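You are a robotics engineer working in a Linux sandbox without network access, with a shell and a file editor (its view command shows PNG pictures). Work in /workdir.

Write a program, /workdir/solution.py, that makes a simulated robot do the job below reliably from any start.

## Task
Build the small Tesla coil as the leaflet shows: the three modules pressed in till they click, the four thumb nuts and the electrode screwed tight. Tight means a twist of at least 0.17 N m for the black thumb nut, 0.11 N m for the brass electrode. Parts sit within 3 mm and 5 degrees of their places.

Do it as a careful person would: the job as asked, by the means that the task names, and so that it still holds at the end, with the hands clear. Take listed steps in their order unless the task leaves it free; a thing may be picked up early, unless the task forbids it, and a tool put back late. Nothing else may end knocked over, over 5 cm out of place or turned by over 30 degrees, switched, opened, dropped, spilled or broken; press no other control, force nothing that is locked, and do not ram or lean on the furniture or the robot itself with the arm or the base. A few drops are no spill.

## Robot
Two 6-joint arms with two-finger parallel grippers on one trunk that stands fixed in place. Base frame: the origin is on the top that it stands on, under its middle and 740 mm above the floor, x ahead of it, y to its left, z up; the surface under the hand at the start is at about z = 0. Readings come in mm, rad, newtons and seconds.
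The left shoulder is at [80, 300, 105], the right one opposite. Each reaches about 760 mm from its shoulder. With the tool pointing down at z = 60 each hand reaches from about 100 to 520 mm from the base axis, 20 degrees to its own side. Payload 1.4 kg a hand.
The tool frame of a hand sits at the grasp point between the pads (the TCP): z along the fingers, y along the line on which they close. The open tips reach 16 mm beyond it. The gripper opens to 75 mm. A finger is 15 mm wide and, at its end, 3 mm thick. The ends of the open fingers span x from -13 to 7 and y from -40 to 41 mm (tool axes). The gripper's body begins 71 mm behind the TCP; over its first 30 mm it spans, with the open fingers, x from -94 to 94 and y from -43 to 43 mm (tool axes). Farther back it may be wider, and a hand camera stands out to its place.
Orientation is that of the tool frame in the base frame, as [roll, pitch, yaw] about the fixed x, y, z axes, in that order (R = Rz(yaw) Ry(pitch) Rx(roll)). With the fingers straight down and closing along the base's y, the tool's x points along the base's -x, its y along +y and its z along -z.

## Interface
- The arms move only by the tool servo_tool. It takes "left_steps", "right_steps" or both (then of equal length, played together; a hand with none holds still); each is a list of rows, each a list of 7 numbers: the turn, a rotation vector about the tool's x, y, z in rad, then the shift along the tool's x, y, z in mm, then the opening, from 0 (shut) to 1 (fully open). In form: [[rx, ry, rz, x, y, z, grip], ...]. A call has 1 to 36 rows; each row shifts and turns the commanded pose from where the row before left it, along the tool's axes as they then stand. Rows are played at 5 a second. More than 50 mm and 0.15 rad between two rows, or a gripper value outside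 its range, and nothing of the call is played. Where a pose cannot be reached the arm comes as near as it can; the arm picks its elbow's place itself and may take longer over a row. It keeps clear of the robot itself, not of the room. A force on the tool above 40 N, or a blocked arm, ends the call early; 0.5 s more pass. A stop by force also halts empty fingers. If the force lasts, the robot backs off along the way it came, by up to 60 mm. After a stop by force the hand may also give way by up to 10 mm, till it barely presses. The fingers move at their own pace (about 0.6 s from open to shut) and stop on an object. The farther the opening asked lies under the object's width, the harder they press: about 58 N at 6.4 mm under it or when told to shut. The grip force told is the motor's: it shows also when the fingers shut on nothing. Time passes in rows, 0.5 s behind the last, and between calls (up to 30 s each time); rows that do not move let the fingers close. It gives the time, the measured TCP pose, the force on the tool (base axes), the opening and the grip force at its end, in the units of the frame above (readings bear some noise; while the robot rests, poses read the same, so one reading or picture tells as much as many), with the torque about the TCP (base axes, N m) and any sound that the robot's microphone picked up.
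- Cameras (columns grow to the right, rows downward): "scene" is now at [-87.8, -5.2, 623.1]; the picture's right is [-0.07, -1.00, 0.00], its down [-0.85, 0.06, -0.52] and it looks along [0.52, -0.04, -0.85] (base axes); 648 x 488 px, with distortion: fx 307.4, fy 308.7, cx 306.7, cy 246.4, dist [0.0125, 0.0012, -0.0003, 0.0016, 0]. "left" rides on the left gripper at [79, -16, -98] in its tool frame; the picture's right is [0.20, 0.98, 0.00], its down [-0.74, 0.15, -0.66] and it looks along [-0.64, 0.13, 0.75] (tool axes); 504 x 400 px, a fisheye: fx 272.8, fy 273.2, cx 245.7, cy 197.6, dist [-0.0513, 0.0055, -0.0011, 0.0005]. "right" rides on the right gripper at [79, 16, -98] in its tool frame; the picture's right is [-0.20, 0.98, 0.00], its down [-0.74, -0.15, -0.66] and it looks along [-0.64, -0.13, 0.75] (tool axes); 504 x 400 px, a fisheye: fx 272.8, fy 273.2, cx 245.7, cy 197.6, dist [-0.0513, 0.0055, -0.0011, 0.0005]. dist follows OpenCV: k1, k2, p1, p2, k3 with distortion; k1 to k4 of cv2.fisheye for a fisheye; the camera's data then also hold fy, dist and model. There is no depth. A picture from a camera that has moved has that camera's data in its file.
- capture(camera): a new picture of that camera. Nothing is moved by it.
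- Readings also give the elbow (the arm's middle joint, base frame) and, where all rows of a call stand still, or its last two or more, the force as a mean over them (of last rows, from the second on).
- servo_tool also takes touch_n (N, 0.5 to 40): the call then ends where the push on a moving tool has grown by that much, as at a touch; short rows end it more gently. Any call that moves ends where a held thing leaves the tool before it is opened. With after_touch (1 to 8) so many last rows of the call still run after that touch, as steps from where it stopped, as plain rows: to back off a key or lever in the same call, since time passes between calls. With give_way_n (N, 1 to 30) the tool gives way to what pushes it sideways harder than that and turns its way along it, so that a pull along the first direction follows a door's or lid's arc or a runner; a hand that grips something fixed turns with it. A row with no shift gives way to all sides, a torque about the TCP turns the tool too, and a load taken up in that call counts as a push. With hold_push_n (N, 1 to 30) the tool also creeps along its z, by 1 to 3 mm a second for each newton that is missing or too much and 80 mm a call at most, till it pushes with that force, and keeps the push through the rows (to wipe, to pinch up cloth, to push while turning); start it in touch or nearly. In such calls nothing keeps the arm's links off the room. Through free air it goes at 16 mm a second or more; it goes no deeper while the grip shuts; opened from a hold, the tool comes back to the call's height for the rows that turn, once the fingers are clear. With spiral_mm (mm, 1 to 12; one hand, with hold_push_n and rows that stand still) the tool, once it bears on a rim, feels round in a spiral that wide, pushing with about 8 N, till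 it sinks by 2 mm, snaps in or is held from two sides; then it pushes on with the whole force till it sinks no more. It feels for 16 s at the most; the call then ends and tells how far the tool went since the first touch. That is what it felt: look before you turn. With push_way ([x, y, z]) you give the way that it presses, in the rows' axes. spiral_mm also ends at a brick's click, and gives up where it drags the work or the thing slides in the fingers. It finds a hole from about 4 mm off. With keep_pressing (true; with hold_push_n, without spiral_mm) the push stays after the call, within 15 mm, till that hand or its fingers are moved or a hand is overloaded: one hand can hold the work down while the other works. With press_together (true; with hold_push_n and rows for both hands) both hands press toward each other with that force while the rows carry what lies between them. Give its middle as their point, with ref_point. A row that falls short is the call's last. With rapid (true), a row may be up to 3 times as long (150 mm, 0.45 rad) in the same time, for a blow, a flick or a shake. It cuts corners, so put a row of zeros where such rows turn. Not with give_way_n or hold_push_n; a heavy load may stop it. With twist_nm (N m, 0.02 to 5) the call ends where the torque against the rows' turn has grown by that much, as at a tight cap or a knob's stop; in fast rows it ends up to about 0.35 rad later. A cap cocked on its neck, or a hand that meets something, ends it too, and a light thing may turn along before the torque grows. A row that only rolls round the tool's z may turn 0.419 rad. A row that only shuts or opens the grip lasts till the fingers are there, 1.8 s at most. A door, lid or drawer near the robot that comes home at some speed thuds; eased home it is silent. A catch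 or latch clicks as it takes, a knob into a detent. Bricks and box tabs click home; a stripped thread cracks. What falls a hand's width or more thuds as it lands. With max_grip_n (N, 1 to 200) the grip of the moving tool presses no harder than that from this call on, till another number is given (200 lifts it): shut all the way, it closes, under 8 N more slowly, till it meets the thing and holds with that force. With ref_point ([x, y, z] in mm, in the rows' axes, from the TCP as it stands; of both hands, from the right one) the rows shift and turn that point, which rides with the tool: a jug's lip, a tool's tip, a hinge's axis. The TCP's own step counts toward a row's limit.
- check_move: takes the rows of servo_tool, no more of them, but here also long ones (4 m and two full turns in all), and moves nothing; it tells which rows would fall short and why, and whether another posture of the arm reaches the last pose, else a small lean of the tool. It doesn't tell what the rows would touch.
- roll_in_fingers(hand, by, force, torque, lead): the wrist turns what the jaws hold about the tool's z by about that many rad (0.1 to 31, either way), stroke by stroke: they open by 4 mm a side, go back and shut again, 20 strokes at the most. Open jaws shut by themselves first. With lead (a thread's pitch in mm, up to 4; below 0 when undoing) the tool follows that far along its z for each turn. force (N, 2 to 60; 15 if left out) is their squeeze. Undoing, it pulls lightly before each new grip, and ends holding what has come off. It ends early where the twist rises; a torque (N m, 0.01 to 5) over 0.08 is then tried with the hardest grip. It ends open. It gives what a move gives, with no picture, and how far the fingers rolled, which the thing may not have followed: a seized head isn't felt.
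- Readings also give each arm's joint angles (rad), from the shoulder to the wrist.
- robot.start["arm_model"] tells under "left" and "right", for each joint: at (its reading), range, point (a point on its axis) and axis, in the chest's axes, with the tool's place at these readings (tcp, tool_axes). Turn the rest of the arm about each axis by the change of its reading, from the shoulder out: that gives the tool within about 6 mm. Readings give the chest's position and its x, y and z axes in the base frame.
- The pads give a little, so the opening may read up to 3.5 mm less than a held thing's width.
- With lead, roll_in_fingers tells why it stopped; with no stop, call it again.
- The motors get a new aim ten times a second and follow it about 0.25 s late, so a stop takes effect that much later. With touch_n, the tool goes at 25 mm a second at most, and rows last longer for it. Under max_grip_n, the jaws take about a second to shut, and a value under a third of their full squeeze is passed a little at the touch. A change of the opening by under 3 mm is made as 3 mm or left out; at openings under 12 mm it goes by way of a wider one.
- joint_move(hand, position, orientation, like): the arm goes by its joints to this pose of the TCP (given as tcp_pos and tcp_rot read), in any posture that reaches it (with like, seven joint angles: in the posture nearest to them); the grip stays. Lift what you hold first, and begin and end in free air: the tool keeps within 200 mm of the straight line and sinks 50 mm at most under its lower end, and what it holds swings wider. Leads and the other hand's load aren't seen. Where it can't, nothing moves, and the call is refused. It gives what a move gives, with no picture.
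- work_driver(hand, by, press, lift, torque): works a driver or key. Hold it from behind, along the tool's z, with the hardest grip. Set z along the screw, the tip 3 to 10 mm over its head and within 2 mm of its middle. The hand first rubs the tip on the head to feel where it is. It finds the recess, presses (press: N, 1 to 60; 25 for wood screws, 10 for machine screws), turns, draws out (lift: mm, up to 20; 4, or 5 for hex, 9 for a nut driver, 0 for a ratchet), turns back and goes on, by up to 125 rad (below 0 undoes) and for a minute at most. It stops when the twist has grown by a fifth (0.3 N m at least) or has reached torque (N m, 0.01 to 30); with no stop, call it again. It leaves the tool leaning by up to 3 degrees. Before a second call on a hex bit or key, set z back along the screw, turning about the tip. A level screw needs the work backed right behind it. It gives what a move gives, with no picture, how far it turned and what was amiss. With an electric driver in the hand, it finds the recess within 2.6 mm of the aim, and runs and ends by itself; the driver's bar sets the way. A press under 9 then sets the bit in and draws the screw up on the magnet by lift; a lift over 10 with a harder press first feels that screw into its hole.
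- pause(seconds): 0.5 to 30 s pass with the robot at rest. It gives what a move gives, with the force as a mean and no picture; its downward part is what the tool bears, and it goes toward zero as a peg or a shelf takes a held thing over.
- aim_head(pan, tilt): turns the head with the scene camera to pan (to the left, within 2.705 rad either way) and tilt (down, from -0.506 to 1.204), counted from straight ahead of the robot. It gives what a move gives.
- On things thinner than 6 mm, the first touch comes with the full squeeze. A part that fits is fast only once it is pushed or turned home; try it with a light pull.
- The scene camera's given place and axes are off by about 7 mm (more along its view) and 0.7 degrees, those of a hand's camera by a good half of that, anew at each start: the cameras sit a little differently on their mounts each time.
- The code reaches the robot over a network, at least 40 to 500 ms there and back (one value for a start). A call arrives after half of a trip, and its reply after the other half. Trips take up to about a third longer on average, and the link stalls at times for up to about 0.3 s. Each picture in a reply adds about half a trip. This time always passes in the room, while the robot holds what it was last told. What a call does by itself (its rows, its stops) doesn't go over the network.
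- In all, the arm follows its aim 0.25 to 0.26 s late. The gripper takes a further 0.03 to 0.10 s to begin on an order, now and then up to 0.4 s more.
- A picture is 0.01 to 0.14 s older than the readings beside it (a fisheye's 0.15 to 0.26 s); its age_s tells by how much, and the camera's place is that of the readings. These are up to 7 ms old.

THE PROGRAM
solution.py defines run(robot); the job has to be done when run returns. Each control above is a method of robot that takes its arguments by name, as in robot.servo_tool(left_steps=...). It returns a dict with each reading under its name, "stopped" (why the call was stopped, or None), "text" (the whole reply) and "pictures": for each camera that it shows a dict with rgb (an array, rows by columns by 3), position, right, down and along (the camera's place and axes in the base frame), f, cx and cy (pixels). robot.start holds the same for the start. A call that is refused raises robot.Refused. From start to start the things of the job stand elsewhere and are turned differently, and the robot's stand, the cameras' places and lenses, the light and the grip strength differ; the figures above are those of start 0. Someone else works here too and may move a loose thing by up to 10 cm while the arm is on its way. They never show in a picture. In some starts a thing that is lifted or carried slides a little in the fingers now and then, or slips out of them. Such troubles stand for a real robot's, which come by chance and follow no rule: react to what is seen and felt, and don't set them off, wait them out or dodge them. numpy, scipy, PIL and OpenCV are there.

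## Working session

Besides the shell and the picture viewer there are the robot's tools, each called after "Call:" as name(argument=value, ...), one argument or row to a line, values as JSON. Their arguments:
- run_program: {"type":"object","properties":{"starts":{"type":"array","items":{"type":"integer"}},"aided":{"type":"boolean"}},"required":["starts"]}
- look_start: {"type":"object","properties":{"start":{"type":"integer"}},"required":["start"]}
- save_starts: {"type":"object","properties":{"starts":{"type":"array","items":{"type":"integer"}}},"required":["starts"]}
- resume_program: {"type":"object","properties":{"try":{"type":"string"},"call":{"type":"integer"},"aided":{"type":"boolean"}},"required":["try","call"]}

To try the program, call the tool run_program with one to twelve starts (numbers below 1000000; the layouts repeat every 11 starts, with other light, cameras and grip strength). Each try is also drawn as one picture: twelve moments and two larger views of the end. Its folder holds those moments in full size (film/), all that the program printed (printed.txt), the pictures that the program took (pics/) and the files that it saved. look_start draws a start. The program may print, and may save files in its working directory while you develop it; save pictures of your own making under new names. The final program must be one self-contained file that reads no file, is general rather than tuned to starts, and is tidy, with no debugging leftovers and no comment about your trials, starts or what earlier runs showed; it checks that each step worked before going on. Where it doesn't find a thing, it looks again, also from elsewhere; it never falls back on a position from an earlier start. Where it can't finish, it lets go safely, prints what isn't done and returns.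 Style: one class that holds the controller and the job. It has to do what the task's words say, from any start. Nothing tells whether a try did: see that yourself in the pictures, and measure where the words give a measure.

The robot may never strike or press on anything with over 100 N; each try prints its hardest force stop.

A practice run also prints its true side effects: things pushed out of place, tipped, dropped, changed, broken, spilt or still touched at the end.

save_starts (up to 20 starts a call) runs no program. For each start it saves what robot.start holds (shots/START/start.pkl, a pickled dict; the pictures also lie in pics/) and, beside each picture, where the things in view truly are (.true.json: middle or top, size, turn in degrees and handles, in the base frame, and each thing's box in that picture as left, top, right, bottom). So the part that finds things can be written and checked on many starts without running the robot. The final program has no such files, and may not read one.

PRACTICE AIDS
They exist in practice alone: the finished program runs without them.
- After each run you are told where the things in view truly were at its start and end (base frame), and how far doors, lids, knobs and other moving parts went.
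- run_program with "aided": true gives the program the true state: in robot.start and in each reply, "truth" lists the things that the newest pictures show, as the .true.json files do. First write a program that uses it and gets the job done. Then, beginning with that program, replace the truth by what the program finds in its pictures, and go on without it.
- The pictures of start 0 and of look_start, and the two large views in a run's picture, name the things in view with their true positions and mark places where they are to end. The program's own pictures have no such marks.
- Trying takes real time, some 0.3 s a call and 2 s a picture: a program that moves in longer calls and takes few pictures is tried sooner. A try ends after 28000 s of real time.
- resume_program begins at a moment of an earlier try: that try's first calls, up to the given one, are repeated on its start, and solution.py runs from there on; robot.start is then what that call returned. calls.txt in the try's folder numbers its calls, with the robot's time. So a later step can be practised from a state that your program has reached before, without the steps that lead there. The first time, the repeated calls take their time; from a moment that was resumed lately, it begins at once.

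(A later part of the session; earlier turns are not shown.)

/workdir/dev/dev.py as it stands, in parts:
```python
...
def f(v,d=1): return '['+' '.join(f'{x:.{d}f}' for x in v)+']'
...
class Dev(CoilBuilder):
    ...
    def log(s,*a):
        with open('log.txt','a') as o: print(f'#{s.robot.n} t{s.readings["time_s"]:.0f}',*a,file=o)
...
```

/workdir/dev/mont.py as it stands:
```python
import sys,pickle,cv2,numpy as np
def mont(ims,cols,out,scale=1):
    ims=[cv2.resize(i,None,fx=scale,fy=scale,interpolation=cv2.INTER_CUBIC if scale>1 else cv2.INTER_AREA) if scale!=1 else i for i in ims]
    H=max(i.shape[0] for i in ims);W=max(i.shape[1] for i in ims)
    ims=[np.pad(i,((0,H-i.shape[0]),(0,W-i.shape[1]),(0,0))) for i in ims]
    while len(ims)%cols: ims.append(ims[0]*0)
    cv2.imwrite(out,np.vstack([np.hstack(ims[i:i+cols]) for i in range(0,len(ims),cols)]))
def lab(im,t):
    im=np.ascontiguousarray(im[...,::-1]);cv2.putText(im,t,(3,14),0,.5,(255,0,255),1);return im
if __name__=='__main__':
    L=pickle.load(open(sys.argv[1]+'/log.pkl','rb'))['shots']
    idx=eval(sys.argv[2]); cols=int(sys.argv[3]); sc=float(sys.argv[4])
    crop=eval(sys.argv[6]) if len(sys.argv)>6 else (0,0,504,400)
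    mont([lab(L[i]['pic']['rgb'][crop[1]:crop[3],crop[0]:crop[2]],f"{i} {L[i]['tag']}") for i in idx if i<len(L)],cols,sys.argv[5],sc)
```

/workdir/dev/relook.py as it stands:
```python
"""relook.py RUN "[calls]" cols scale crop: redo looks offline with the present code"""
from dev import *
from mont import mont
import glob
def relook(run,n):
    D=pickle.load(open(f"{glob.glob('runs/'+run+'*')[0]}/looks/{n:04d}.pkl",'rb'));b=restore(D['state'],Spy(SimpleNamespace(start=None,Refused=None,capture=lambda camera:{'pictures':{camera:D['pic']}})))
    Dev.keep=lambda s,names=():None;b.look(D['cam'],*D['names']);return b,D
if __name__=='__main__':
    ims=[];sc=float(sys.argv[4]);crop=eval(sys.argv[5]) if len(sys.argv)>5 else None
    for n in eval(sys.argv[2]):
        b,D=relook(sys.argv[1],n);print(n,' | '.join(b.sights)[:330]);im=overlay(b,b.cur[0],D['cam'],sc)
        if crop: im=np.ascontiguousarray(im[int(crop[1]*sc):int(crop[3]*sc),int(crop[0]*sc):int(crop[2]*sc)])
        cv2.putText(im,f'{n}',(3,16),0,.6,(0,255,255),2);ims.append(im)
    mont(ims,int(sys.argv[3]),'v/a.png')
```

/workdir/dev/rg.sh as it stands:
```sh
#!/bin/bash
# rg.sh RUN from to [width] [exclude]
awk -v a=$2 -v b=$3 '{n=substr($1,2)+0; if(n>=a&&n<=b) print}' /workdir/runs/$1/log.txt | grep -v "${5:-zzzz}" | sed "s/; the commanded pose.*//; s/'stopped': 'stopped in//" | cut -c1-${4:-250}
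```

```bash
cd /workdir; bash dev/rg.sh 032_start26 20 84 260
```

```text
#20 t60 LOOK left driver : lef m0.60 f0.00 n154 s0.3 [-0.0 0.0 -0.0][0.0 0.0 -0.0] | dri m0.36 f0.83 n97 s1.2 [-0.3 -0.7 0.0][0.0 -0.0 0.3] | dri~W m0.37 f0.83 n112 s0.4 [0.3 -0.7 -0.1][0.0 -0.0 3.6] | bas m0.45 f0.82 n450 s1.9 [-0.7 0.0 0.5][-0.1 0.0 -0.0] | 
#21 t62 servo l 1 {'touch_n': 15} d [-0.3 0.6 1.2][0.1 0.2 0.1] miss [1.1 -0.2 0.0] F [-1 1 1] M [-0.03 -0.03 0.01] w 42.0 g 0.0 
#22 t63 servo l 1 {'max_grip_n': 200} d [-1.0 0.0 -0.6][0.1 -0.1 -0.1] miss [-1.0 0.0 -0.6] F [2 -2 1] M [0.03 0.05 0.02] w 18.9 g 54.3 
#23 t64 servo l 2  d [0.2 1.6 31.3][0.1 0.1 -0.0] miss [0.2 1.4 -2.7] F [-0 0 -3] M [-0.07 -0.05 -0.03] w 18.9 g 54.0 
#24 t66 servo l 9  d [-155.7 -37.6 17.2][0.6 -0.1 -29.2] miss [0.4 -0.7 1.0] F [3 -6 0] M [0.07 -0.01 0.05] w 18.9 g 54.2 
#25 t66 LOOK left base driver : bas m0.59 f0.90 n952 s4.0 [0.5 -4.0 3.2][-0.5 0.1 0.1] | bas~W m0.59 f0.90 n953 s3.4 [0.6 -4.1 3.0][-0.5 -0.1 -0.0] | dri m0.48 f0.71 n58 s0.4 [-0.1 0.0 -0.1][0.2 -0.0 -0.2] | dri~W m0.50 f0.71 n56 s0.5 [-0.1 0.6 -0.3][2.3 0.2 -
#26 t70 servo l 4  d [-1.1 -1.6 -10.6][-0.6 -0.2 -0.0] miss [-1.3 0.8 1.3] F [2 -4 1] M [0.06 0.00 0.01] w 18.9 g 53.5 
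#27 t70 LOOK left base driver : bas m0.58 f0.89 n887 s3.0 [-1.2 -0.6 0.0][0.0 0.1 -0.1] | bas~W m0.58 f0.90 n889 s0.3 [-1.3 -0.6 0.0][-0.0 0.0 -0.1] | dri m0.48 f0.71 n47 s0.5 [0.0 0.1 -0.2][0.2 0.0 -0.0] | dri~W m0.37 f0.74 n50 s0.9 [0.0 0.2 -2.4][-3.2 -0.7 0
#28 t73 servo l 4  d [1.3 -2.0 -2.8][-0.7 0.1 -0.1] miss [1.2 -0.7 3.3] F [0 -0 1] M [0.06 0.01 0.03] w 18.9 g 53.7 
#29 t74 servo l 4  d [-1.8 1.0 -4.7][-0.0 0.4 -0.0] miss [-0.6 0.2 -1.4] F [1 -1 1] M [0.07 0.00 0.02] w 18.9 g 53.9 
#30 t74 LOOK left base driver : bas m0.54 f0.89 n842 s2.8 [0.9 0.2 -0.5][0.0 0.0 0.1] | bas~W m0.55 f0.89 n837 s1.5 [0.9 0.3 -0.4][0.0 0.1 0.1] | dri m0.39 f0.70 n42 s0.3 [-0.0 0.1 -0.1][0.2 0.0 -0.0] | dri~W m0.55 f0.86 n39 s3.6 [-0.7 5.0 -9.1][16.9 2.6 -0.2]
#31 t79 servo l 10  d [0.7 8.4 7.8][-16.4 -2.4 0.8] miss [0.5 1.1 -0.8] F [-0 -1 0] M [0.06 -0.01 0.00] w 18.9 g 54.3 
#32 t80 servo l 4  d [-1.5 -1.4 1.4][-0.1 0.1 -0.2] miss [-0.8 -0.4 1.0] F [1 -2 1] M [0.04 -0.03 0.01] w 18.9 g 54.1 
#33 t82 servo l 4  d [0.5 -0.3 -1.2][-0.0 -0.0 0.1] miss [-0.3 -0.7 -0.1] F [0 0 2] M [0.04 0.02 -0.02] w 18.9 g 53.5 
#34 t84 servo l 8 {'hold_push_n': 3} d [1.0 -0.4 -18.7][-0.4 0.1 -0.1] miss [1.0 -0.4 -18.7] F [-1 0 6] M [0.25 0.01 0.06] w 18.9 g 53.9 
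#35 t86 servo l 10 {'hold_push_n': 30} d [-1.2 -1.8 -9.7][-1.2 0.7 -0.7] miss [-1.2 -1.8 -9.7] F [-5 20 30] M [0.67 0.08 -0.07] w 18.9 g 54.4 
#36 t88 servo l 5 {'hold_push_n': 1} d [0.0 -1.1 9.1][0.4 -0.8 0.3] miss [0.0 -1.1 9.1] F [-0 2 -1] M [-0.09 0.01 -0.05] w 18.9 g 54.6 
#36 t88 LOWER driver [0.6 -0.5 12.9] -> [4.7 -1.1 -6.0] tilt [-0.4 -1.1 -0.4] False
#37 t89 servo l 2  d [-1.2 6.2 26.9][1.7 -0.1 0.2] miss [-1.6 2.0 -4.2] F [1 -1 -3] M [-0.05 -0.02 -0.04] w 18.9 g 54.2 
#38 t89 LOOK left base driver : bas m0.50 f0.88 n792 s1.7 [0.2 -0.7 1.9][-0.1 -0.3 -0.0] | bas~W m0.49 f0.88 n786 s1.6 [0.2 -0.8 1.9][-0.0 -0.2 0.0] | dri m0.34 f0.86 n63 s1.0 [0.2 -0.3 1.7][-1.8 -0.1 0.2] | dri~W m0.58 f0.76 n63 s2.4 [1.0 -2.6 8.2][-6.2 -0.8 
#39 t92 servo l 4  d [2.8 -2.1 0.7][1.3 -0.3 0.5] miss [1.4 1.3 3.5] F [0 0 2] M [0.04 0.02 0.03] w 18.9 g 54.3 
#40 t94 servo l 4  d [-1.2 -1.5 -4.1][-0.3 -0.2 -0.4] miss [0.2 -0.2 -0.5] F [-1 3 1] M [0.07 0.02 0.01] w 18.9 g 53.5 
#41 t94 LOOK left base driver : bas m0.50 f0.88 n796 s3.5 [0.2 -0.5 -1.2][0.0 -0.0 -0.0] | bas~W m0.50 f0.88 n780 s2.8 [0.1 0.1 -1.0][0.1 0.0 -0.1] | dri m0.48 f0.89 n46 s2.9 [-0.3 2.6 2.4][9.1 1.6 0.4] | dri~W m0.64 f0.78 n50 s2.0 [0.9 -2.6 6.1][-3.8 -0.4 0.1
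#42 t98 servo l 7  d [-1.1 1.9 -8.9][-8.8 -1.4 -0.7] miss [-0.4 -0.8 0.2] F [-1 -1 2] M [0.05 0.05 0.02] w 18.9 g 53.8 
#43 t99 servo l 4  d [1.7 1.1 0.0][-0.1 -0.0 0.1] miss [1.3 0.2 0.3] F [0 -0 1] M [0.05 -0.02 0.03] w 18.9 g 54.2 
#44 t100 servo l 4  d [-1.4 -0.7 -1.6][-0.5 0.2 0.1] miss [-0.1 -0.5 -1.3] F [1 -1 1] M [0.06 0.00 -0.01] w 18.9 g 54.1 
#45 t100 LOOK left base driver : bas m0.47 f0.79 n629 s1.2 [0.2 0.6 0.4][-0.0 0.0 0.0] | bas~W m0.47 f0.80 n640 s0.5 [0.3 0.6 0.3][0.0 -0.0 0.1] | dri m0.39 f0.79 n45 s0.2 [-0.0 0.1 0.0][0.0 0.0 -0.0] | dri~W m0.32 f0.71 n41 s0.3 [0.0 -0.8 0.3][-0.0 -0.0 -0.0]
#46 t104 servo l 4  d [1.2 -2.0 5.9][-1.0 -0.4 0.2] miss [0.9 -3.1 4.3] F [-0 -1 2] M [-0.06 -0.09 -0.01] w 0.0 g 41.7 { row 4 (left hand): the held thing left the tool
#46 t104 Setback: the driver slipped out of the fingers.
#47 t105 servo l 3  d [1.1 -1.0 23.2][-0.1 -0.0 -0.0] miss [1.1 -1.1 -1.8] F [0 -0 -3] M [-0.09 -0.04 -0.05] w 14.1 g 0.0 
#48 t113 servo l 34  d [41.3 468.1 332.3][-16.0 -16.3 80.4] miss [0.6 1.2 4.9] F [0 -0 -1] M [0.01 -0.05 0.03] w 14.1 g 0.0 
#49 t113 LOOK scene : 
#49 t113 SEARCH missing [] found [('driver', '[247 -166 18]')]
#50 t113 LOOK scene : 
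#50 t113 PLAN driver ('right', '1.5', 'lean', 0, 'w', 20, '[44 -1 110 72 -1 -53]', '[44 -1 110 72 -1 -53]') 0.5s
#51 t121 servo r 27  d [-37.0 132.4 -333.7][-63.2 56.7 82.7] miss [-0.2 0.6 0.3] F [3 2 0] M [-0.02 0.04 -0.02] w 42.0 g 0.0 
#52 t121 LOOK right driver : rig m0.63 f0.00 n136 s0.6 [0.0 0.0 0.1][0.0 0.1 0.1] | dri!NO m0.25 f0.81 n61 s2.5 [7.6 3.5 1.3][0.0 -0.1 0.2] | bas m0.58 f0.81 n801 s1.6 [-0.3 1.5 -0.6][-0.1 0.6 -0.1] | sec m0.73 f0.93 n81 s1.3 [-0.4 2.1 -0.0][0.0 0.0 0.2] | rac
#53 t123 servo r 1 {'touch_n': 15} d [0.5 0.1 -14.1][-0.0 0.4 0.4] miss [0.1 -0.9 0.3] F [-1 0 2] M [-0.05 -0.01 0.02] w 42.0 g 0.1 
#54 t123 LOOK right driver : rig m0.57 f0.00 n139 s0.3 [0.0 0.0 0.0][-0.0 0.0 0.0] | dri!NO m0.12 f0.73 n56 s1.8 [2.0 -0.3 -0.5][0.0 0.1 -0.0] | bas m0.55 f0.81 n862 s1.4 [1.1 0.2 -0.0][0.0 0.0 -0.3] | sec m0.69 f0.93 n76 s1.3 [0.5 -0.4 0.1][0.0 -0.0 -0.0]
#55 t125 servo r 2 {'touch_n': 15} d [0.4 0.8 -18.9][-0.1 0.4 -0.4] miss [-0.5 -0.3 1.3] F [0 1 2] M [-0.03 0.10 0.01] w 42.0 g 0.1 
#56 t125 LOOK right driver : rig m0.61 f0.00 n127 s0.3 [0.0 0.0 0.0][0.0 0.0 0.0] | dri!NO m0.22 f0.71 n57 s2.2 [1.3 0.3 1.9][-0.0 0.1 -0.0] | bas m0.55 f0.81 n868 s1.1 [0.3 -0.1 0.3][0.0 0.0 -0.1] | sec m0.69 f0.92 n66 s0.8 [0.2 -0.3 0.0][-0.0 -0.0 -0.0]
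#57 t127 servo r 1 {'max_grip_n': 200} d [0.0 0.1 0.5][-0.4 0.1 -0.1] miss [0.0 0.1 0.5] F [-0 -0 4] M [0.15 -0.10 0.02] w 27.3 g 54.2 
#57 t127 Setback: the fingers missed the driver.
#58 t129 servo r 3  d [2.1 1.2 21.5][0.0 -0.1 0.0] miss [2.0 1.0 -3.4] F [2 1 -2] M [0.07 -0.03 -0.05] w 41.1 g 0.1 
#59 t135 servo r 26  d [36.9 -131.9 341.8][62.1 -57.1 -82.8] miss [0.0 -1.3 -1.0] F [1 -2 -2] M [-0.06 0.06 0.02] w 41.1 g 0.0 
#60 t135 LOOK scene : 
#60 t135 SEARCH missing [] found [('driver', '[249 -166 18]')]
#61 t135 LOOK scene : 
#61 t135 PLAN driver ('right', '1.5', 'lean', 0, 'w', 20, '[44 -1 110 73 -1 -52]', '[44 -1 110 73 -1 -52]') 0.5s
#62 t143 servo r 26  d [-35.1 133.2 -327.3][-61.8 55.9 81.9] miss [3.2 2.6 3.8] F [1 -0 1] M [0.03 0.02 0.01] w 41.1 g 0.0 
#63 t143 LOOK right driver : rig m0.77 f0.00 n136 s0.3 [0.0 -0.0 0.0][-0.0 0.0 0.0] | dri m0.26 f0.84 n60 s1.0 [2.5 1.7 0.5][0.0 -0.0 0.1] | bas m0.54 f0.84 n765 s4.8 [-2.6 -1.3 0.2][-0.1 0.4 0.1] | sec m0.75 f0.94 n81 s1.1 [0.9 1.2 0.1][0.0 -0.0 0.1] | rac m0
#64 t145 servo r 2 {'touch_n': 15} d [-2.8 -4.8 -15.0][-0.8 1.4 0.7] miss [-1.1 -2.6 -0.2] F [0 1 1] M [-0.04 -0.02 -0.06] w 41.1 g 0.1 
#65 t146 servo r 1 {'touch_n': 15} d [1.8 2.3 -0.2][-0.1 -0.0 0.1] miss [0.8 -0.2 -0.3] F [-2 -2 -1] M [-0.05 -0.02 -0.02] w 41.1 g 0.0 
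#66 t146 LOOK right driver : rig m0.73 f0.00 n129 s0.4 [0.0 -0.0 -0.0][-0.0 0.0 0.0] | dri!NO m0.21 f0.79 n61 s0.8 [0.9 0.1 0.1][-0.0 0.0 0.0] | bas m0.56 f0.83 n783 s0.7 [-0.3 0.3 -0.0][0.0 -0.0 -0.2] | sec m0.69 f0.93 n76 s0.2 [-0.1 -0.1 -0.0][0.0 0.0 -0.0] 
#67 t148 servo r 2 {'touch_n': 15} d [0.0 1.1 -18.8][0.4 -0.4 -0.2] miss [1.2 0.6 0.9] F [0 -0 2] M [-0.06 0.01 0.04] w 41.1 g 0.1 
#68 t148 LOOK right driver : rig m0.68 f0.00 n123 s0.3 [-0.0 -0.0 0.0][0.0 0.0 0.0] | dri!NO m0.19 f0.73 n58 s0.2 [0.1 -0.1 -0.0][0.0 0.0 0.0] | bas m0.54 f0.84 n831 s1.1 [-0.4 0.4 -0.1][-0.0 0.1 0.1] | sec m0.70 f0.94 n69 s0.8 [-0.1 0.3 -0.0][0.0 -0.0 0.0]
#69 t150 servo r 1 {'touch_n': 15} d [-1.5 0.3 -2.1][-0.2 0.5 -0.2] miss [0.0 0.6 -1.1] F [-1 -1 1] M [0.00 -0.01 0.00] w 41.1 g 0.0 
#70 t151 servo r 1 {'max_grip_n': 200} d [-1.0 -0.5 0.5][0.1 -0.1 -0.3] miss [-1.0 -0.5 0.5] F [1 1 5] M [0.04 -0.02 0.04] w 27.0 g 53.6 
#70 t151 Setback: the fingers missed the driver.
#71 t153 servo r 3  d [-0.1 0.9 23.1][-0.1 -0.0 0.1] miss [-0.3 0.8 -1.9] F [0 -0 -2] M [0.02 -0.02 0.04] w 40.8 g 0.0 
#72 t159 servo r 26  d [39.0 -134.1 339.2][61.8 -57.3 -82.8] miss [0.1 -2.0 -1.9] F [-0 1 2] M [-0.05 0.09 -0.01] w 40.8 g 0.1 
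#73 t159 LOOK scene : 
#73 t159 SEARCH missing [] found [('driver', '[248 -166 18]')]
#74 t159 LOOK scene : 
#74 t159 PLAN driver ('right', '1.5', 'lean', 0, 'w', 20, '[44 -0 109 73 -1 -52]', '[44 -0 109 73 -1 -52]') 0.4s
#75 t166 servo r 26  d [-37.2 135.7 -327.8][-61.9 55.8 82.5] miss [1.7 3.2 2.5] F [0 0 2] M [0.04 0.00 -0.01] w 40.8 g 0.0 
#76 t166 LOOK right driver : rig m0.74 f0.00 n133 s0.2 [-0.0 0.0 -0.0][-0.0 0.0 0.0] | dri m0.30 f0.84 n59 s1.0 [3.1 1.1 0.4][0.0 -0.0 0.2] | bas!NO m0.55 f0.84 n759 s6.1 [-3.0 -1.0 -0.5][-0.1 0.5 0.1] | sec m0.68 f0.94 n84 s0.7 [-0.5 0.5 -0.7][0.1 0.1 0.0] | 
#77 t168 servo r 2 {'touch_n': 15} d [2.3 -3.1 -16.1][-0.8 0.9 0.3] miss [1.0 -0.9 0.1] F [0 2 1] M [-0.02 0.06 -0.03] w 40.8 g 0.0 
#78 t168 LOOK right driver : rig m0.71 f0.00 n123 s0.2 [0.0 -0.0 -0.0][-0.0 0.0 0.0] | dri!NO m0.16 f0.81 n54 s2.6 [-2.6 -1.8 0.6][0.0 -0.0 0.6] | bas m0.55 f0.82 n778 s2.2 [-2.1 -2.0 -0.1][-0.1 0.1 -0.2] | sec m0.74 f0.93 n75 s2.8 [0.9 -1.2 0.1][0.0 -0.0 -0.1
#79 t171 servo r 2 {'touch_n': 15} d [-3.3 -1.4 -19.6][-0.1 0.1 0.1] miss [-0.5 -0.4 -0.3] F [1 0 1] M [-0.01 0.01 0.02] w 40.8 g 0.0 
#80 t171 LOOK right driver : rig m0.68 f0.00 n127 s0.3 [0.0 0.0 0.0][0.0 0.0 -0.0] | dri!NO m0.08 f0.73 n58 s1.0 [-0.7 -0.1 -0.3][0.0 -0.1 -0.0] | bas m0.54 f0.85 n838 s2.6 [-1.1 1.4 0.2][-0.0 0.0 0.1] | sec m0.72 f0.90 n66 s1.6 [-0.0 0.8 0.0][-0.0 -0.0 0.1]
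#81 t172 servo r 1 {'touch_n': 15} d [-0.1 1.8 -0.5][0.2 -0.4 -0.2] miss [0.6 0.2 -1.1] F [0 -1 -0] M [-0.02 0.01 0.04] w 40.8 g 0.0 
#82 t173 servo r 1 {'max_grip_n': 200} d [-0.3 0.1 1.2][-0.1 0.2 -0.3] miss [-0.3 0.1 1.2] F [-1 0 4] M [0.18 -0.11 0.03] w 27.3 g 54.5 
#82 t173 Setback: the fingers missed the driver.
#83 t175 servo r 3  d [-1.0 -0.2 23.7][0.4 -0.5 0.1] miss [-1.2 -0.2 -1.3] F [1 -0 -1] M [0.04 -0.03 0.00] w 41.1 g 0.1 
#84 t181 servo r 26  d [40.0 -130.2 342.4][61.7 -56.7 -82.3] miss [0.2 1.1 1.3] F [-0 2 -4] M [-0.01 0.02 -0.04] w 41.1 g 0.1 
```

```bash
cd /workdir; cat dev/multi.py; python3 dev/multi.py 4 1.6 240 032_start26:25:r 032_start26:27:r 032_start26:30:r 032_start26:30:a 032_start26:38:r 032_start26:41:r 032_start26:45:r 032_start26:45:a 032_start26:52:r 032_start26:54:r 032_start26:56:r 032_start26:56:a; grep -n "^#4[56] " runs/032_start26/log.txt | cut -c1-700;  grep "^#30 " runs/032_start26/log.txt | cut -c1-700
```

```text
"""multi.py cols scale crop RUN:call[:r|:a] ... (r = redo with the present code, a = no overlay)"""
from relook import *
ims=[];sc=float(sys.argv[2]);crop=eval(sys.argv[3])
for a in sys.argv[4:]:
    run,n,*m=a.split(':');n=int(n)
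    if m==['r']: b,D=relook(run,n);print(a,' | '.join(b.sights)[:250])
    else: D=pickle.load(open(f"{glob.glob('runs/'+run+'*')[0]}/looks/{n:04d}.pkl",'rb'));b=restore(D['after'])
    im=overlay(b,make_view(D['pic']),D['cam'],sc,['none'] if m==['a'] else None)
    if crop: im=np.ascontiguousarray(im[int(crop[1]*sc):int(crop[3]*sc),int(crop[0]*sc):int(crop[2]*sc)])
    cv2.putText(im,a,(3,16),0,.6,(0,255,255),2);ims.append(im)
mont(ims,int(sys.argv[1]),'v/a.png')
032_start26:25:r bas m0.59 f0.90 n952 s4.0 [0.5 -4.0 3.2][-0.5 0.1 0.1] | bas~W m0.59 f0.90 n953 s3.4 [0.6 -4.1 3.0][-0.5 -0.1 -0.0] | dri m0.48 f0.71 n58 s0.4 [-0.1 0.0 -0.1][0.2 -0.0 -0.2] | dri~W m0.50 f0.71 n56 s0.5 [-0.1 0.6 -0.3][2.3 0.2 -0.3] | dec m0.69 f0.89
49:#45 t100 LOOK left base driver : bas m0.47 f0.79 n629 s1.2 [0.2 0.6 0.4][-0.0 0.0 0.0] | bas~W m0.47 f0.80 n640 s0.5 [0.3 0.6 0.3][0.0 -0.0 0.1] | dri m0.39 f0.79 n45 s0.2 [-0.0 0.1 0.0][0.0 0.0 -0.0] | dri~W m0.32 f0.71 n41 s0.3 [0.0 -0.8 0.3][-0.0 -0.0 -0.0] | sec m0.63 f0.81 n143 s1.0 [0.2 -0.1 -0.3]
50:#46 t104 servo l 4  d [1.2 -2.0 5.9][-1.0 -0.4 0.2] miss [0.9 -3.1 4.3] F [-0 -1 2] M [-0.06 -0.09 -0.01] w 0.0 g 41.7 {'stopped': 'stopped in row 4 (left hand): the held thing left the tool; the commanded pose is now the measured one'}
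51:#46 t104 Setback: the driver slipped out of the fingers.
#30 t74 LOOK left base driver : bas m0.54 f0.89 n842 s2.8 [0.9 0.2 -0.5][0.0 0.0 0.1] | bas~W m0.55 f0.89 n837 s1.5 [0.9 0.3 -0.4][0.0 0.1 0.1] | dri m0.39 f0.70 n42 s0.3 [-0.0 0.1 -0.1][0.2 0.0 -0.0] | dri~W m0.55 f0.86 n39 s3.6 [-0.7 5.0 -9.1][16.9 2.6 -0.2] | dec m0.62 f0.85 n148 s0.5 [0.2 -0.1 0.0] | sec m0.66 f0.80 n142 s1.1 [0.2 0.1 -0.2]Traceback (most recent call last):
  File "/workdir/dev/multi.py", line 9, in <module>
    if crop: im=np.ascontiguousarray(im[int(crop[1]*sc):int(crop[3]*sc),int(crop[0]*sc):int(crop[2]*sc)])
                                            ~~~~^^^
TypeError: 'int' object is not subscriptable
```

View /workdir/v/a.png

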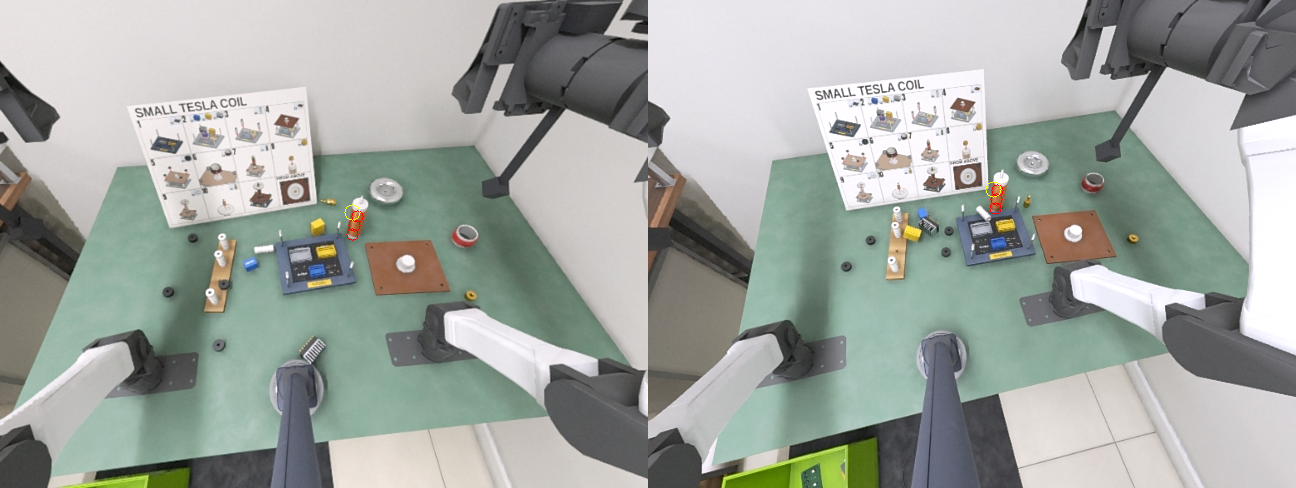

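```bash
cd /workdir; R=032_start26; python3 dev/multi.py 4 2.4 "(170,110,330,270)" $R:27:a $R:30:a $R:38:a $R:45:a $R:27 $R:30 $R:38 $R:45 $R:52:a $R:52 $R:56:a $R:56
```

```text
(no output)
```

View /workdir/v/a.png

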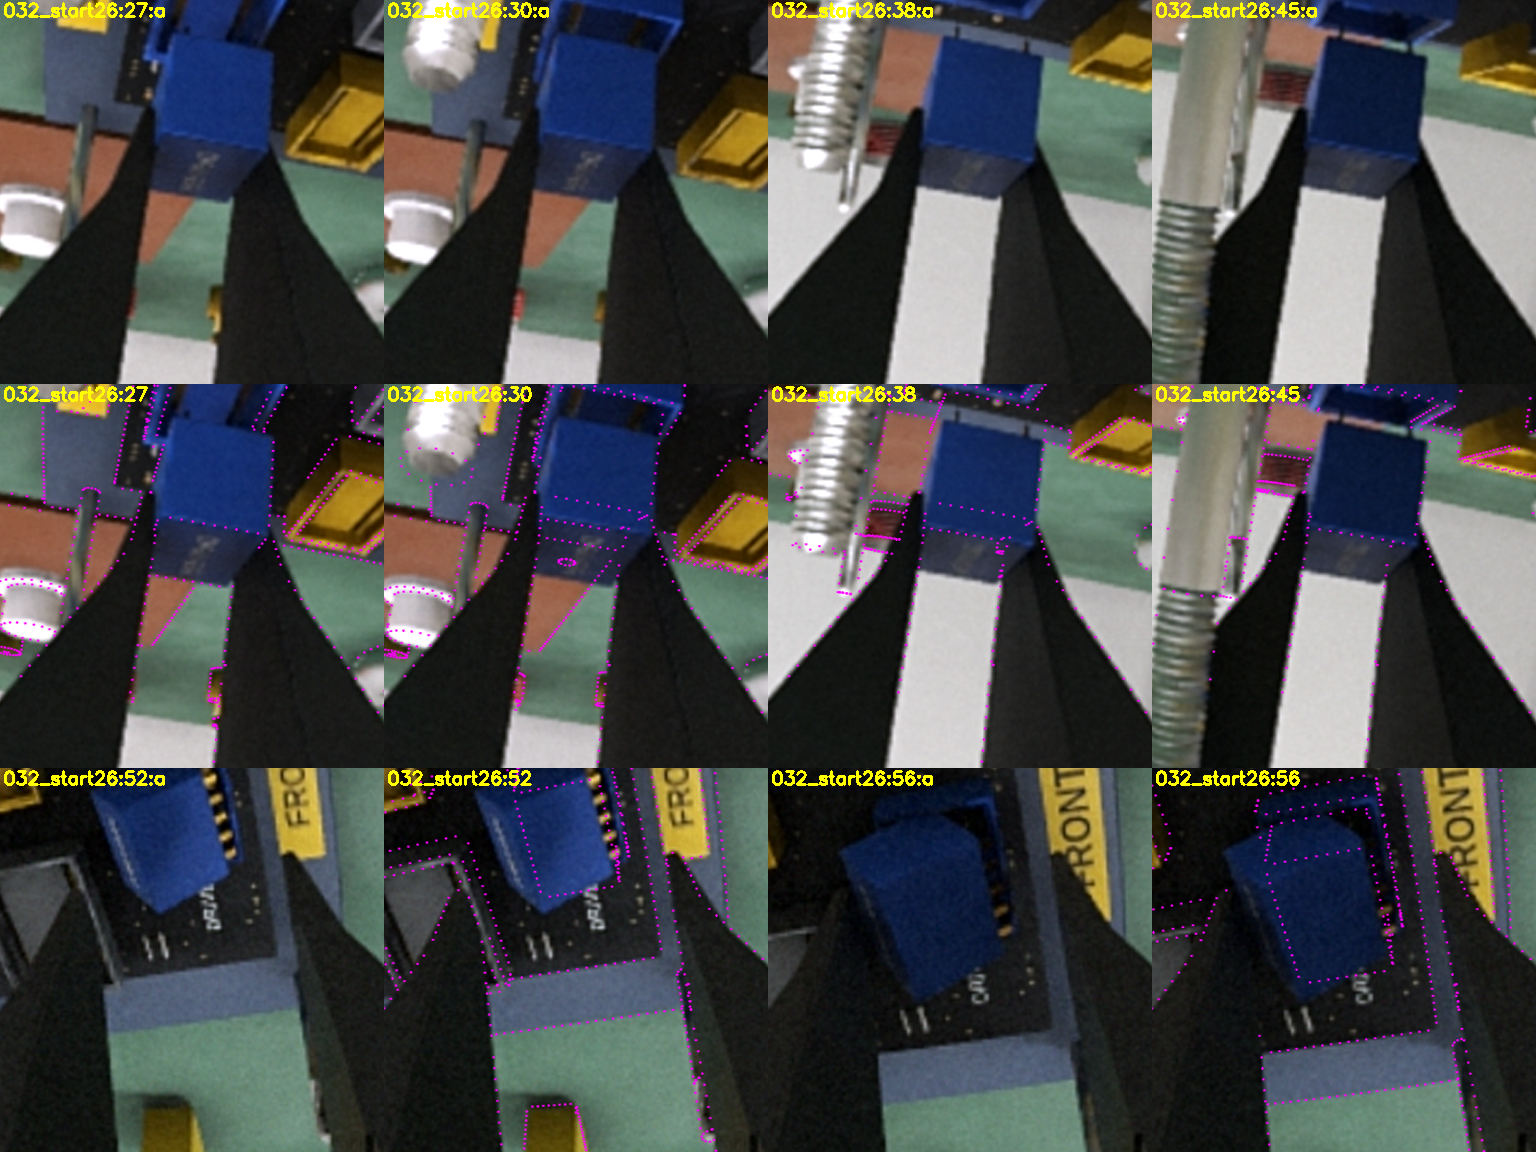

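```bash
cd /workdir; cat dev/relook.py; cat > dev/wides.py <<'EOF'
import re,glob
def wides(pat='runs/0[23][0-9]_start*',accepted=True):
    out=[]
    for run in sorted(glob.glob(pat)):
        if run<'runs/027': continue
        try: L=open(run+'/log.txt').readlines()
        except OSError: continue
        for l in L:
            m=re.match(r'#(\d+) t\d+ LOOK (left|right) (.*?) : (.*)',l)
            if not m: continue
            S=[re.match(r'(\w+)(~W)?(!NO)? m([\d.]+) f([\d.]+) n(\d+) s([\d.]+) (.*)',x.strip()) for x in m[4].split('|')]
            for a,w in zip(S,S[1:]):
                if a and w and w[2] and a[1]==w[1]:
                    am,af,an,as_,wm,wf,wn=map(float,(a[4],a[5],a[6],a[7],w[4],w[5],w[6]))
                    gain=wm*min(wn/an,1)-am+2*(wf-af)
                    if (not w[3] and wm>.35 and gain>(.2 if as_<6 else -.05))==accepted: out.append((run[5:],int(m[1]),a[1],round(gain,2),a[0][:30],w[0]))
    return out
if __name__=='__main__':
    for w in wides(): print(*w)
EOF
python3 dev/wides.py | cut -c1-170
```

```text
"""relook.py RUN "[calls]" cols scale crop: redo looks offline with the present code"""
from dev import *
from mont import mont
import glob
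def relook(run,n):
    D=pickle.load(open(f"{glob.glob('runs/'+run+'*')[0]}/looks/{n:04d}.pkl",'rb'));b=restore(D['state'],Spy(SimpleNamespace(start=None,Refused=None,capture=lambda camera:{'pictures':{camera:D['pic']}})))
    Dev.keep=lambda s,names=():None;b.look(D['cam'],*D['names']);return b,D
if __name__=='__main__':
    ims=[];sc=float(sys.argv[4]);crop=eval(sys.argv[5]) if len(sys.argv)>5 else None
    for n in eval(sys.argv[2]):
        b,D=relook(sys.argv[1],n);print(n,' | '.join(b.sights)[:330]);im=overlay(b,b.cur[0],D['cam'],sc)
        if crop: im=np.ascontiguousarray(im[int(crop[1]*sc):int(crop[3]*sc),int(crop[0]*sc):int(crop[2]*sc)])
        cv2.putText(im,f'{n}',(3,16),0,.6,(0,255,255),2);ims.append(im)
    mont(ims,int(sys.argv[3]),'v/a.png')
029_start9 14 tan 1.87 tan!NO m0.06 f0.29 n92 s0.4 [- tan~W m0.57 f0.97 n93 s2.4 [5.3 -30.4 -1.7][-0.0 0.2 13.1]
029_start9 16 tan 2.4 tan!NO m0.01 f0.05 n90 s0.0 [- tan~W m0.59 f0.96 n91 s2.9 [2.4 -40.1 -0.3][-0.1 0.0 0.5]
030_start17 194 nut4 2.26 nut4!NO m0.01 f0.00 n126 s0.1  nut4~W m0.75 f0.76 n132 s3.8 [49.7 -18.5 1.2][0.0 -0.1 0.0]
030_start17 276 bas 0.39 bas m0.41 f0.41 n33 s0.9 [0.0  bas~W m0.54 f0.54 n36 s0.3 [-2.5 -1.2 -0.0][0.0 -0.0 1.9]
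030_start20 214 bas 0.26 bas m0.56 f0.56 n54 s2.4 [1.3  bas~W m0.66 f0.66 n51 s0.3 [2.2 -3.2 -0.0][0.0 -0.0 -0.5]
031_start18 550 tor 0.54 tor!NO m0.17 f0.72 n91 s0.9 [- tor~W m0.58 f0.79 n89 s0.7 [-1.8 8.7 -0.3][-0.0 -0.0 0.0]
031_start18 563 tor 0.84 tor!NO m0.11 f0.59 n91 s0.4 [- tor~W m0.55 f0.81 n84 s1.5 [10.7 18.8 -0.1][0.0 -0.0 0.0]
032_start24 375 nut3 1.76 nut3!NO m0.01 f0.05 n125 s0.0  nut3~W m0.59 f0.64 n126 s2.3 [-32.3 -4.0 -0.1][-0.0 -0.0 -0.0]
032_start26 30 dri 0.44 dri m0.39 f0.70 n42 s0.3 [-0.0 dri~W m0.55 f0.86 n39 s3.6 [-0.7 5.0 -9.1][16.9 2.6 -0.2]
032_start29 302 nut1 2.21 nut1!NO m0.02 f0.00 n124 s0.2  nut1~W m0.84 f0.78 n99 s5.6 [80.2 7.1 0.6][-0.0 -0.0 0.0]
032_start29 357 nut3 2.19 nut3!NO m0.00 f0.01 n125 s0.2  nut3~W m0.85 f0.75 n104 s3.9 [-11.2 54.6 0.7][0.0 0.0 -0.0]
032_start29 472 col 0.28 col m0.58 f0.80 n68 s0.2 [0.1  col~W m0.72 f0.87 n90 s1.8 [1.6 -1.4 -2.6][6.9 8.4 -0.1]
```

```bash
cd /workdir; bash dev/rg.sh 032_start29 462 482 330; R=032_start29; python3 dev/multi.py 4 2.4 "(170,110,330,270)" $R:467:a $R:470:a $R:472:a $R:475:a $R:467 $R:470 $R:472 $R:475 2>&1 | tail -1; ls runs/$R/looks | grep 04[67]
```

```text
#462 t1133 servo l 2 {'touch_n': 15} d [-0.2 0.9 -22.8][0.0 0.0 0.0] miss [0.4 0.7 -1.1] F [2 -1 7] M [0.05 0.19 -0.11] w 44.5 g 0.0 
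#463 t1133 LOOK left collar : lef m0.88 f0.00 n142 s0.4 [0.0 -0.0 0.0][0.0 0.0 -0.0] | col m0.53 f0.77 n90 s0.8 [0.5 0.1 0.1][-0.0 0.0 0.0] | col~W m0.53 f0.78 n90 s0.2 [0.7 -0.4 -0.0][-0.0 0.0 -0.0] | ele m0.57 f0.81 n93 s0.7 [0.1 0.2 -0.1][-0.1 0.1 0.0]
#464 t1135 servo l 1 {'max_grip_n': 200} d [0.5 -1.6 0.5][0.0 -0.1 0.1] miss [0.5 -1.6 0.5] F [-2 5 1] M [-0.04 0.02 -0.03] w 20.7 g 53.9 
#465 t1136 servo l 2  d [0.1 -0.4 26.0][0.3 0.3 -0.3] miss [0.2 -0.7 -6.6] F [-1 5 -3] M [-0.07 -0.02 -0.02] w 20.7 g 53.9 
#466 t1140 servo l 17  d [-22.7 356.6 211.3][0.1 0.1 29.0] miss [-0.4 2.2 2.0] F [2 -2 2] M [0.03 0.05 -0.03] w 20.7 g 53.9 
#467 t1140 LOOK left secondary collar : sec m0.68 f0.97 n152 s0.8 [0.4 -0.3 0.5][-0.1 0.1 0.0] | col m0.63 f0.79 n69 s1.0 [0.5 -0.3 1.0][0.0 0.0 0.0] | dec m0.84 f0.94 n38 s0.3 [-0.0 0.0 0.0][-0.0 0.0 0.1] | bas m0.49 f0.49 n18 s0.2 [-0.0 -0.0 -0.1][-0.0 0.0 0.0]
#468 t1143 servo l 4  d [-1.0 -1.2 -17.4][-0.1 0.8 0.5] miss [-1.3 -0.1 -0.0] F [1 -1 1] M [0.04 0.02 -0.03] w 20.7 g 54.4 
#469 t1143 LOOK left secondary collar : sec m0.61 f0.96 n176 s2.1 [-0.8 -0.1 -0.6][-0.0 -0.1 0.0] | col m0.64 f0.80 n68 s0.2 [0.2 -0.1 -0.0][-0.1 -0.1 0.0] | dec m0.84 f0.96 n50 s0.9 [-0.2 -0.2 0.0][-0.1 0.1 -0.0] | pri m0.80 f0.80 n19 s0.3 [-0.0 -0.1 -0.0][0.0 -0.0 0.0]
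#470 t1145 servo l 4  d [-1.0 0.2 -5.6][0.4 -0.5 -0.2] miss [-1.1 0.1 -0.1] F [1 -0 3] M [0.02 0.07 -0.01] w 20.7 g 53.9 
#471 t1147 servo l 4  d [1.6 0.4 -0.1][-0.5 0.1 0.2] miss [0.5 0.5 -0.2] F [2 -0 4] M [0.06 0.07 0.04] w 20.7 g 54.5 
#472 t1147 LOOK left secondary collar : sec m0.65 f0.96 n177 s0.8 [0.2 0.1 0.2][-0.0 -0.1 0.0] | col m0.58 f0.80 n68 s0.2 [0.1 -0.1 -0.0][-0.0 -0.0 0.0] | col~W m0.72 f0.87 n90 s1.8 [1.6 -1.4 -2.6][6.9 8.4 -0.1] | dec m0.83 f0.95 n56 s0.4 [-0.1 -0.1 0.1][-0.0 0.0 0.0] | bas m0.52 f0.52 n18 s0.1 [0.0 0.0 -0.0] | pri m0.80 f0.73 n
#473 t1150 servo l 8  d [-4.0 2.6 1.0][-6.7 -8.2 0.0] miss [0.1 -0.2 -0.0] F [0 -1 2] M [0.04 0.03 0.04] w 20.7 g 53.8 
#474 t1153 servo l 12 {'hold_push_n': 3} d [1.1 -1.0 -16.5][-0.4 -0.4 -0.1] miss [1.1 -1.0 -16.5] F [1 0 2] M [0.02 0.06 0.04] w 20.7 g 54.2 
#475 t1156 servo l 7 {'hold_push_n': 3} d [2.6 -2.1 -1.6][-1.0 -1.1 -0.1] miss [2.6 -2.1 -1.6] F [-1 0 6] M [0.10 0.13 0.01] w 20.7 g 54.0 
#476 t1162 servo l 3 {'hold_push_n': 10, 'spiral_mm': 3} d [3.4 -4.2 -10.2][-2.1 -2.9 0.1] miss [3.4 -4.2 -10.2] F [-2 3 3] M [0.07 0.09 -0.05] w 20.5 g 53.8 { row 3 (left hand): it sank and bears again, or is held from two sides
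#476 t1162 LOWER collar [0.2 -0.1 26.9] -> [11.5 -1.0 -0.2] tilt [-0.2 -5.4 0.0] True
#477 t1163 servo l 4  d [0.3 0.4 41.4][0.3 0.3 -0.0] miss [0.4 0.4 -3.0] F [-2 0 -2] M [-0.04 -0.06 0.01] w 35.6 g 0.0 
#478 t1163 LOOK left collar : lef m0.91 f0.91 n145 s0.3 [0.0 0.0 0.0][0.0 0.0 -0.0] | col m0.70 f0.83 n94 s0.5 [-0.1 -0.4 -0.3][-0.1 -0.1 0.0] | sec m0.67 f0.90 n117 s0.7 [-0.1 0.1 -0.5][0.1 -0.0 -0.0]
#478 t1163 ===== fill 14 collar [0.0 0.0 0.3] real 40.3min 
#479 t1163 LOOK scene : 
#479 t1163 PLAN toroid ('right', '3.2', 'lean', 22, 'w', 28, '[17 40 62 75 -19 22]', '[64 14 59 82 3 114]') 1.0s
#480 t1170 servo l 15  d [14.5 179.4 169.0][-6.9 -20.5 40.8] miss [1.5 -0.4 1.0] F [1 -2 -2] M [-0.02 -0.09 0.04] w 35.6 g 0.1 
#481 t1176 servo r 27  d [137.6 181.4 -358.2][21.3 82.0 8.5] miss [2.7 -1.0 1.5] F [1 0 1] M [-0.04 -0.01 0.03] w 41.2 g 0.0 
#482 t1176 LOOK right toroid : rig m0.72 f0.00 n164 s0.6 [-0.0 -0.0 -0.0][0.1 -0.0 0.1] | tor m0.34 f0.81 n87 s2.5 [-8.0 0.6 -1.2][-0.1 0.2 0.1] | tor~W m0.33 f0.81 n87 s0.7 [-8.8 0.5 -0.5][-0.0 0.0 0.0] | ele m0.47 f0.80 n90 s4.2 [-2.4 5.0 -1.5][0.1 -0.1 -0.4]
FileNotFoundError: [Errno 2] No such file or directory: 'runs/032_start29/looks/0470.pkl'
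0046.pkl
0461.pkl
0463.pkl
0467.pkl
0469.pkl
0472.pkl
0478.pkl
0479.pkl
```

```bash
cd /workdir; python3 - <<'EOF'
import re,glob
# narrow fits of held things with high strain or low match
for run in sorted(glob.glob('runs/0[23][0-9]_start*')):
    if run<'runs/026': continue
    try: L=open(run+'/log.txt').readlines()
    except OSError: continue
    for l in L:
        m=re.match(r'#(\d+) t\d+ LOOK (left|right) (base|deck|secondary) (\w+)( \d)? : (.*)',l)
        if not m: continue
        for x in m[6].split('|'):
            a=re.match(r'(\w+)(~W)?(!NO)? m([\d.]+) f([\d.]+) n(\d+) s([\d.]+) (.*)',x.strip())
            if a and a[1]==m[4][:3]+(m[5] or '').strip() and not a[2] and (float(a[7])>3 or float(a[4])<.33): print(run[5:],m[1],x[:90])
EOF
```

```text
030_start12 316  nut3 m0.27 f0.67 n104 s0.6 [0.3 -0.2 -0.4][0.1 0.0 0.0] 
030_start12 318  nut3 m0.27 f0.62 n105 s0.5 [0.0 0.2 -0.2][-0.0 0.0 0.0] 
030_start12 320  nut3!NO m0.24 f0.64 n104 s0.3 [0.0 0.1 -0.2][0.0 0.0 0.0] 
030_start12 587  tor m0.31 f0.84 n140 s1.9 [-0.4 1.8 -0.4][-0.1 0.3 -0.0] 
030_start12 590  tor m0.28 f0.84 n133 s0.6 [0.0 0.2 -0.1][0.1 0.2 0.0] 
030_start12 592  tor m0.30 f0.84 n135 s0.4 [0.0 0.0 -0.0][0.0 0.1 0.0] 
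030_start22 426  pri m0.42 f0.79 n250 s3.5 [-0.6 0.2 -2.5][2.9 -1.7 0.0] 
032_start25 529  tor m0.31 f0.94 n129 s3.1 [0.3 -0.9 -2.9][0.1 1.0 0.3] 
032_start29 518  ele m0.32 f0.75 n91 s0.2 [0.0 -0.0 0.0][-0.0 0.1 0.0] 
```

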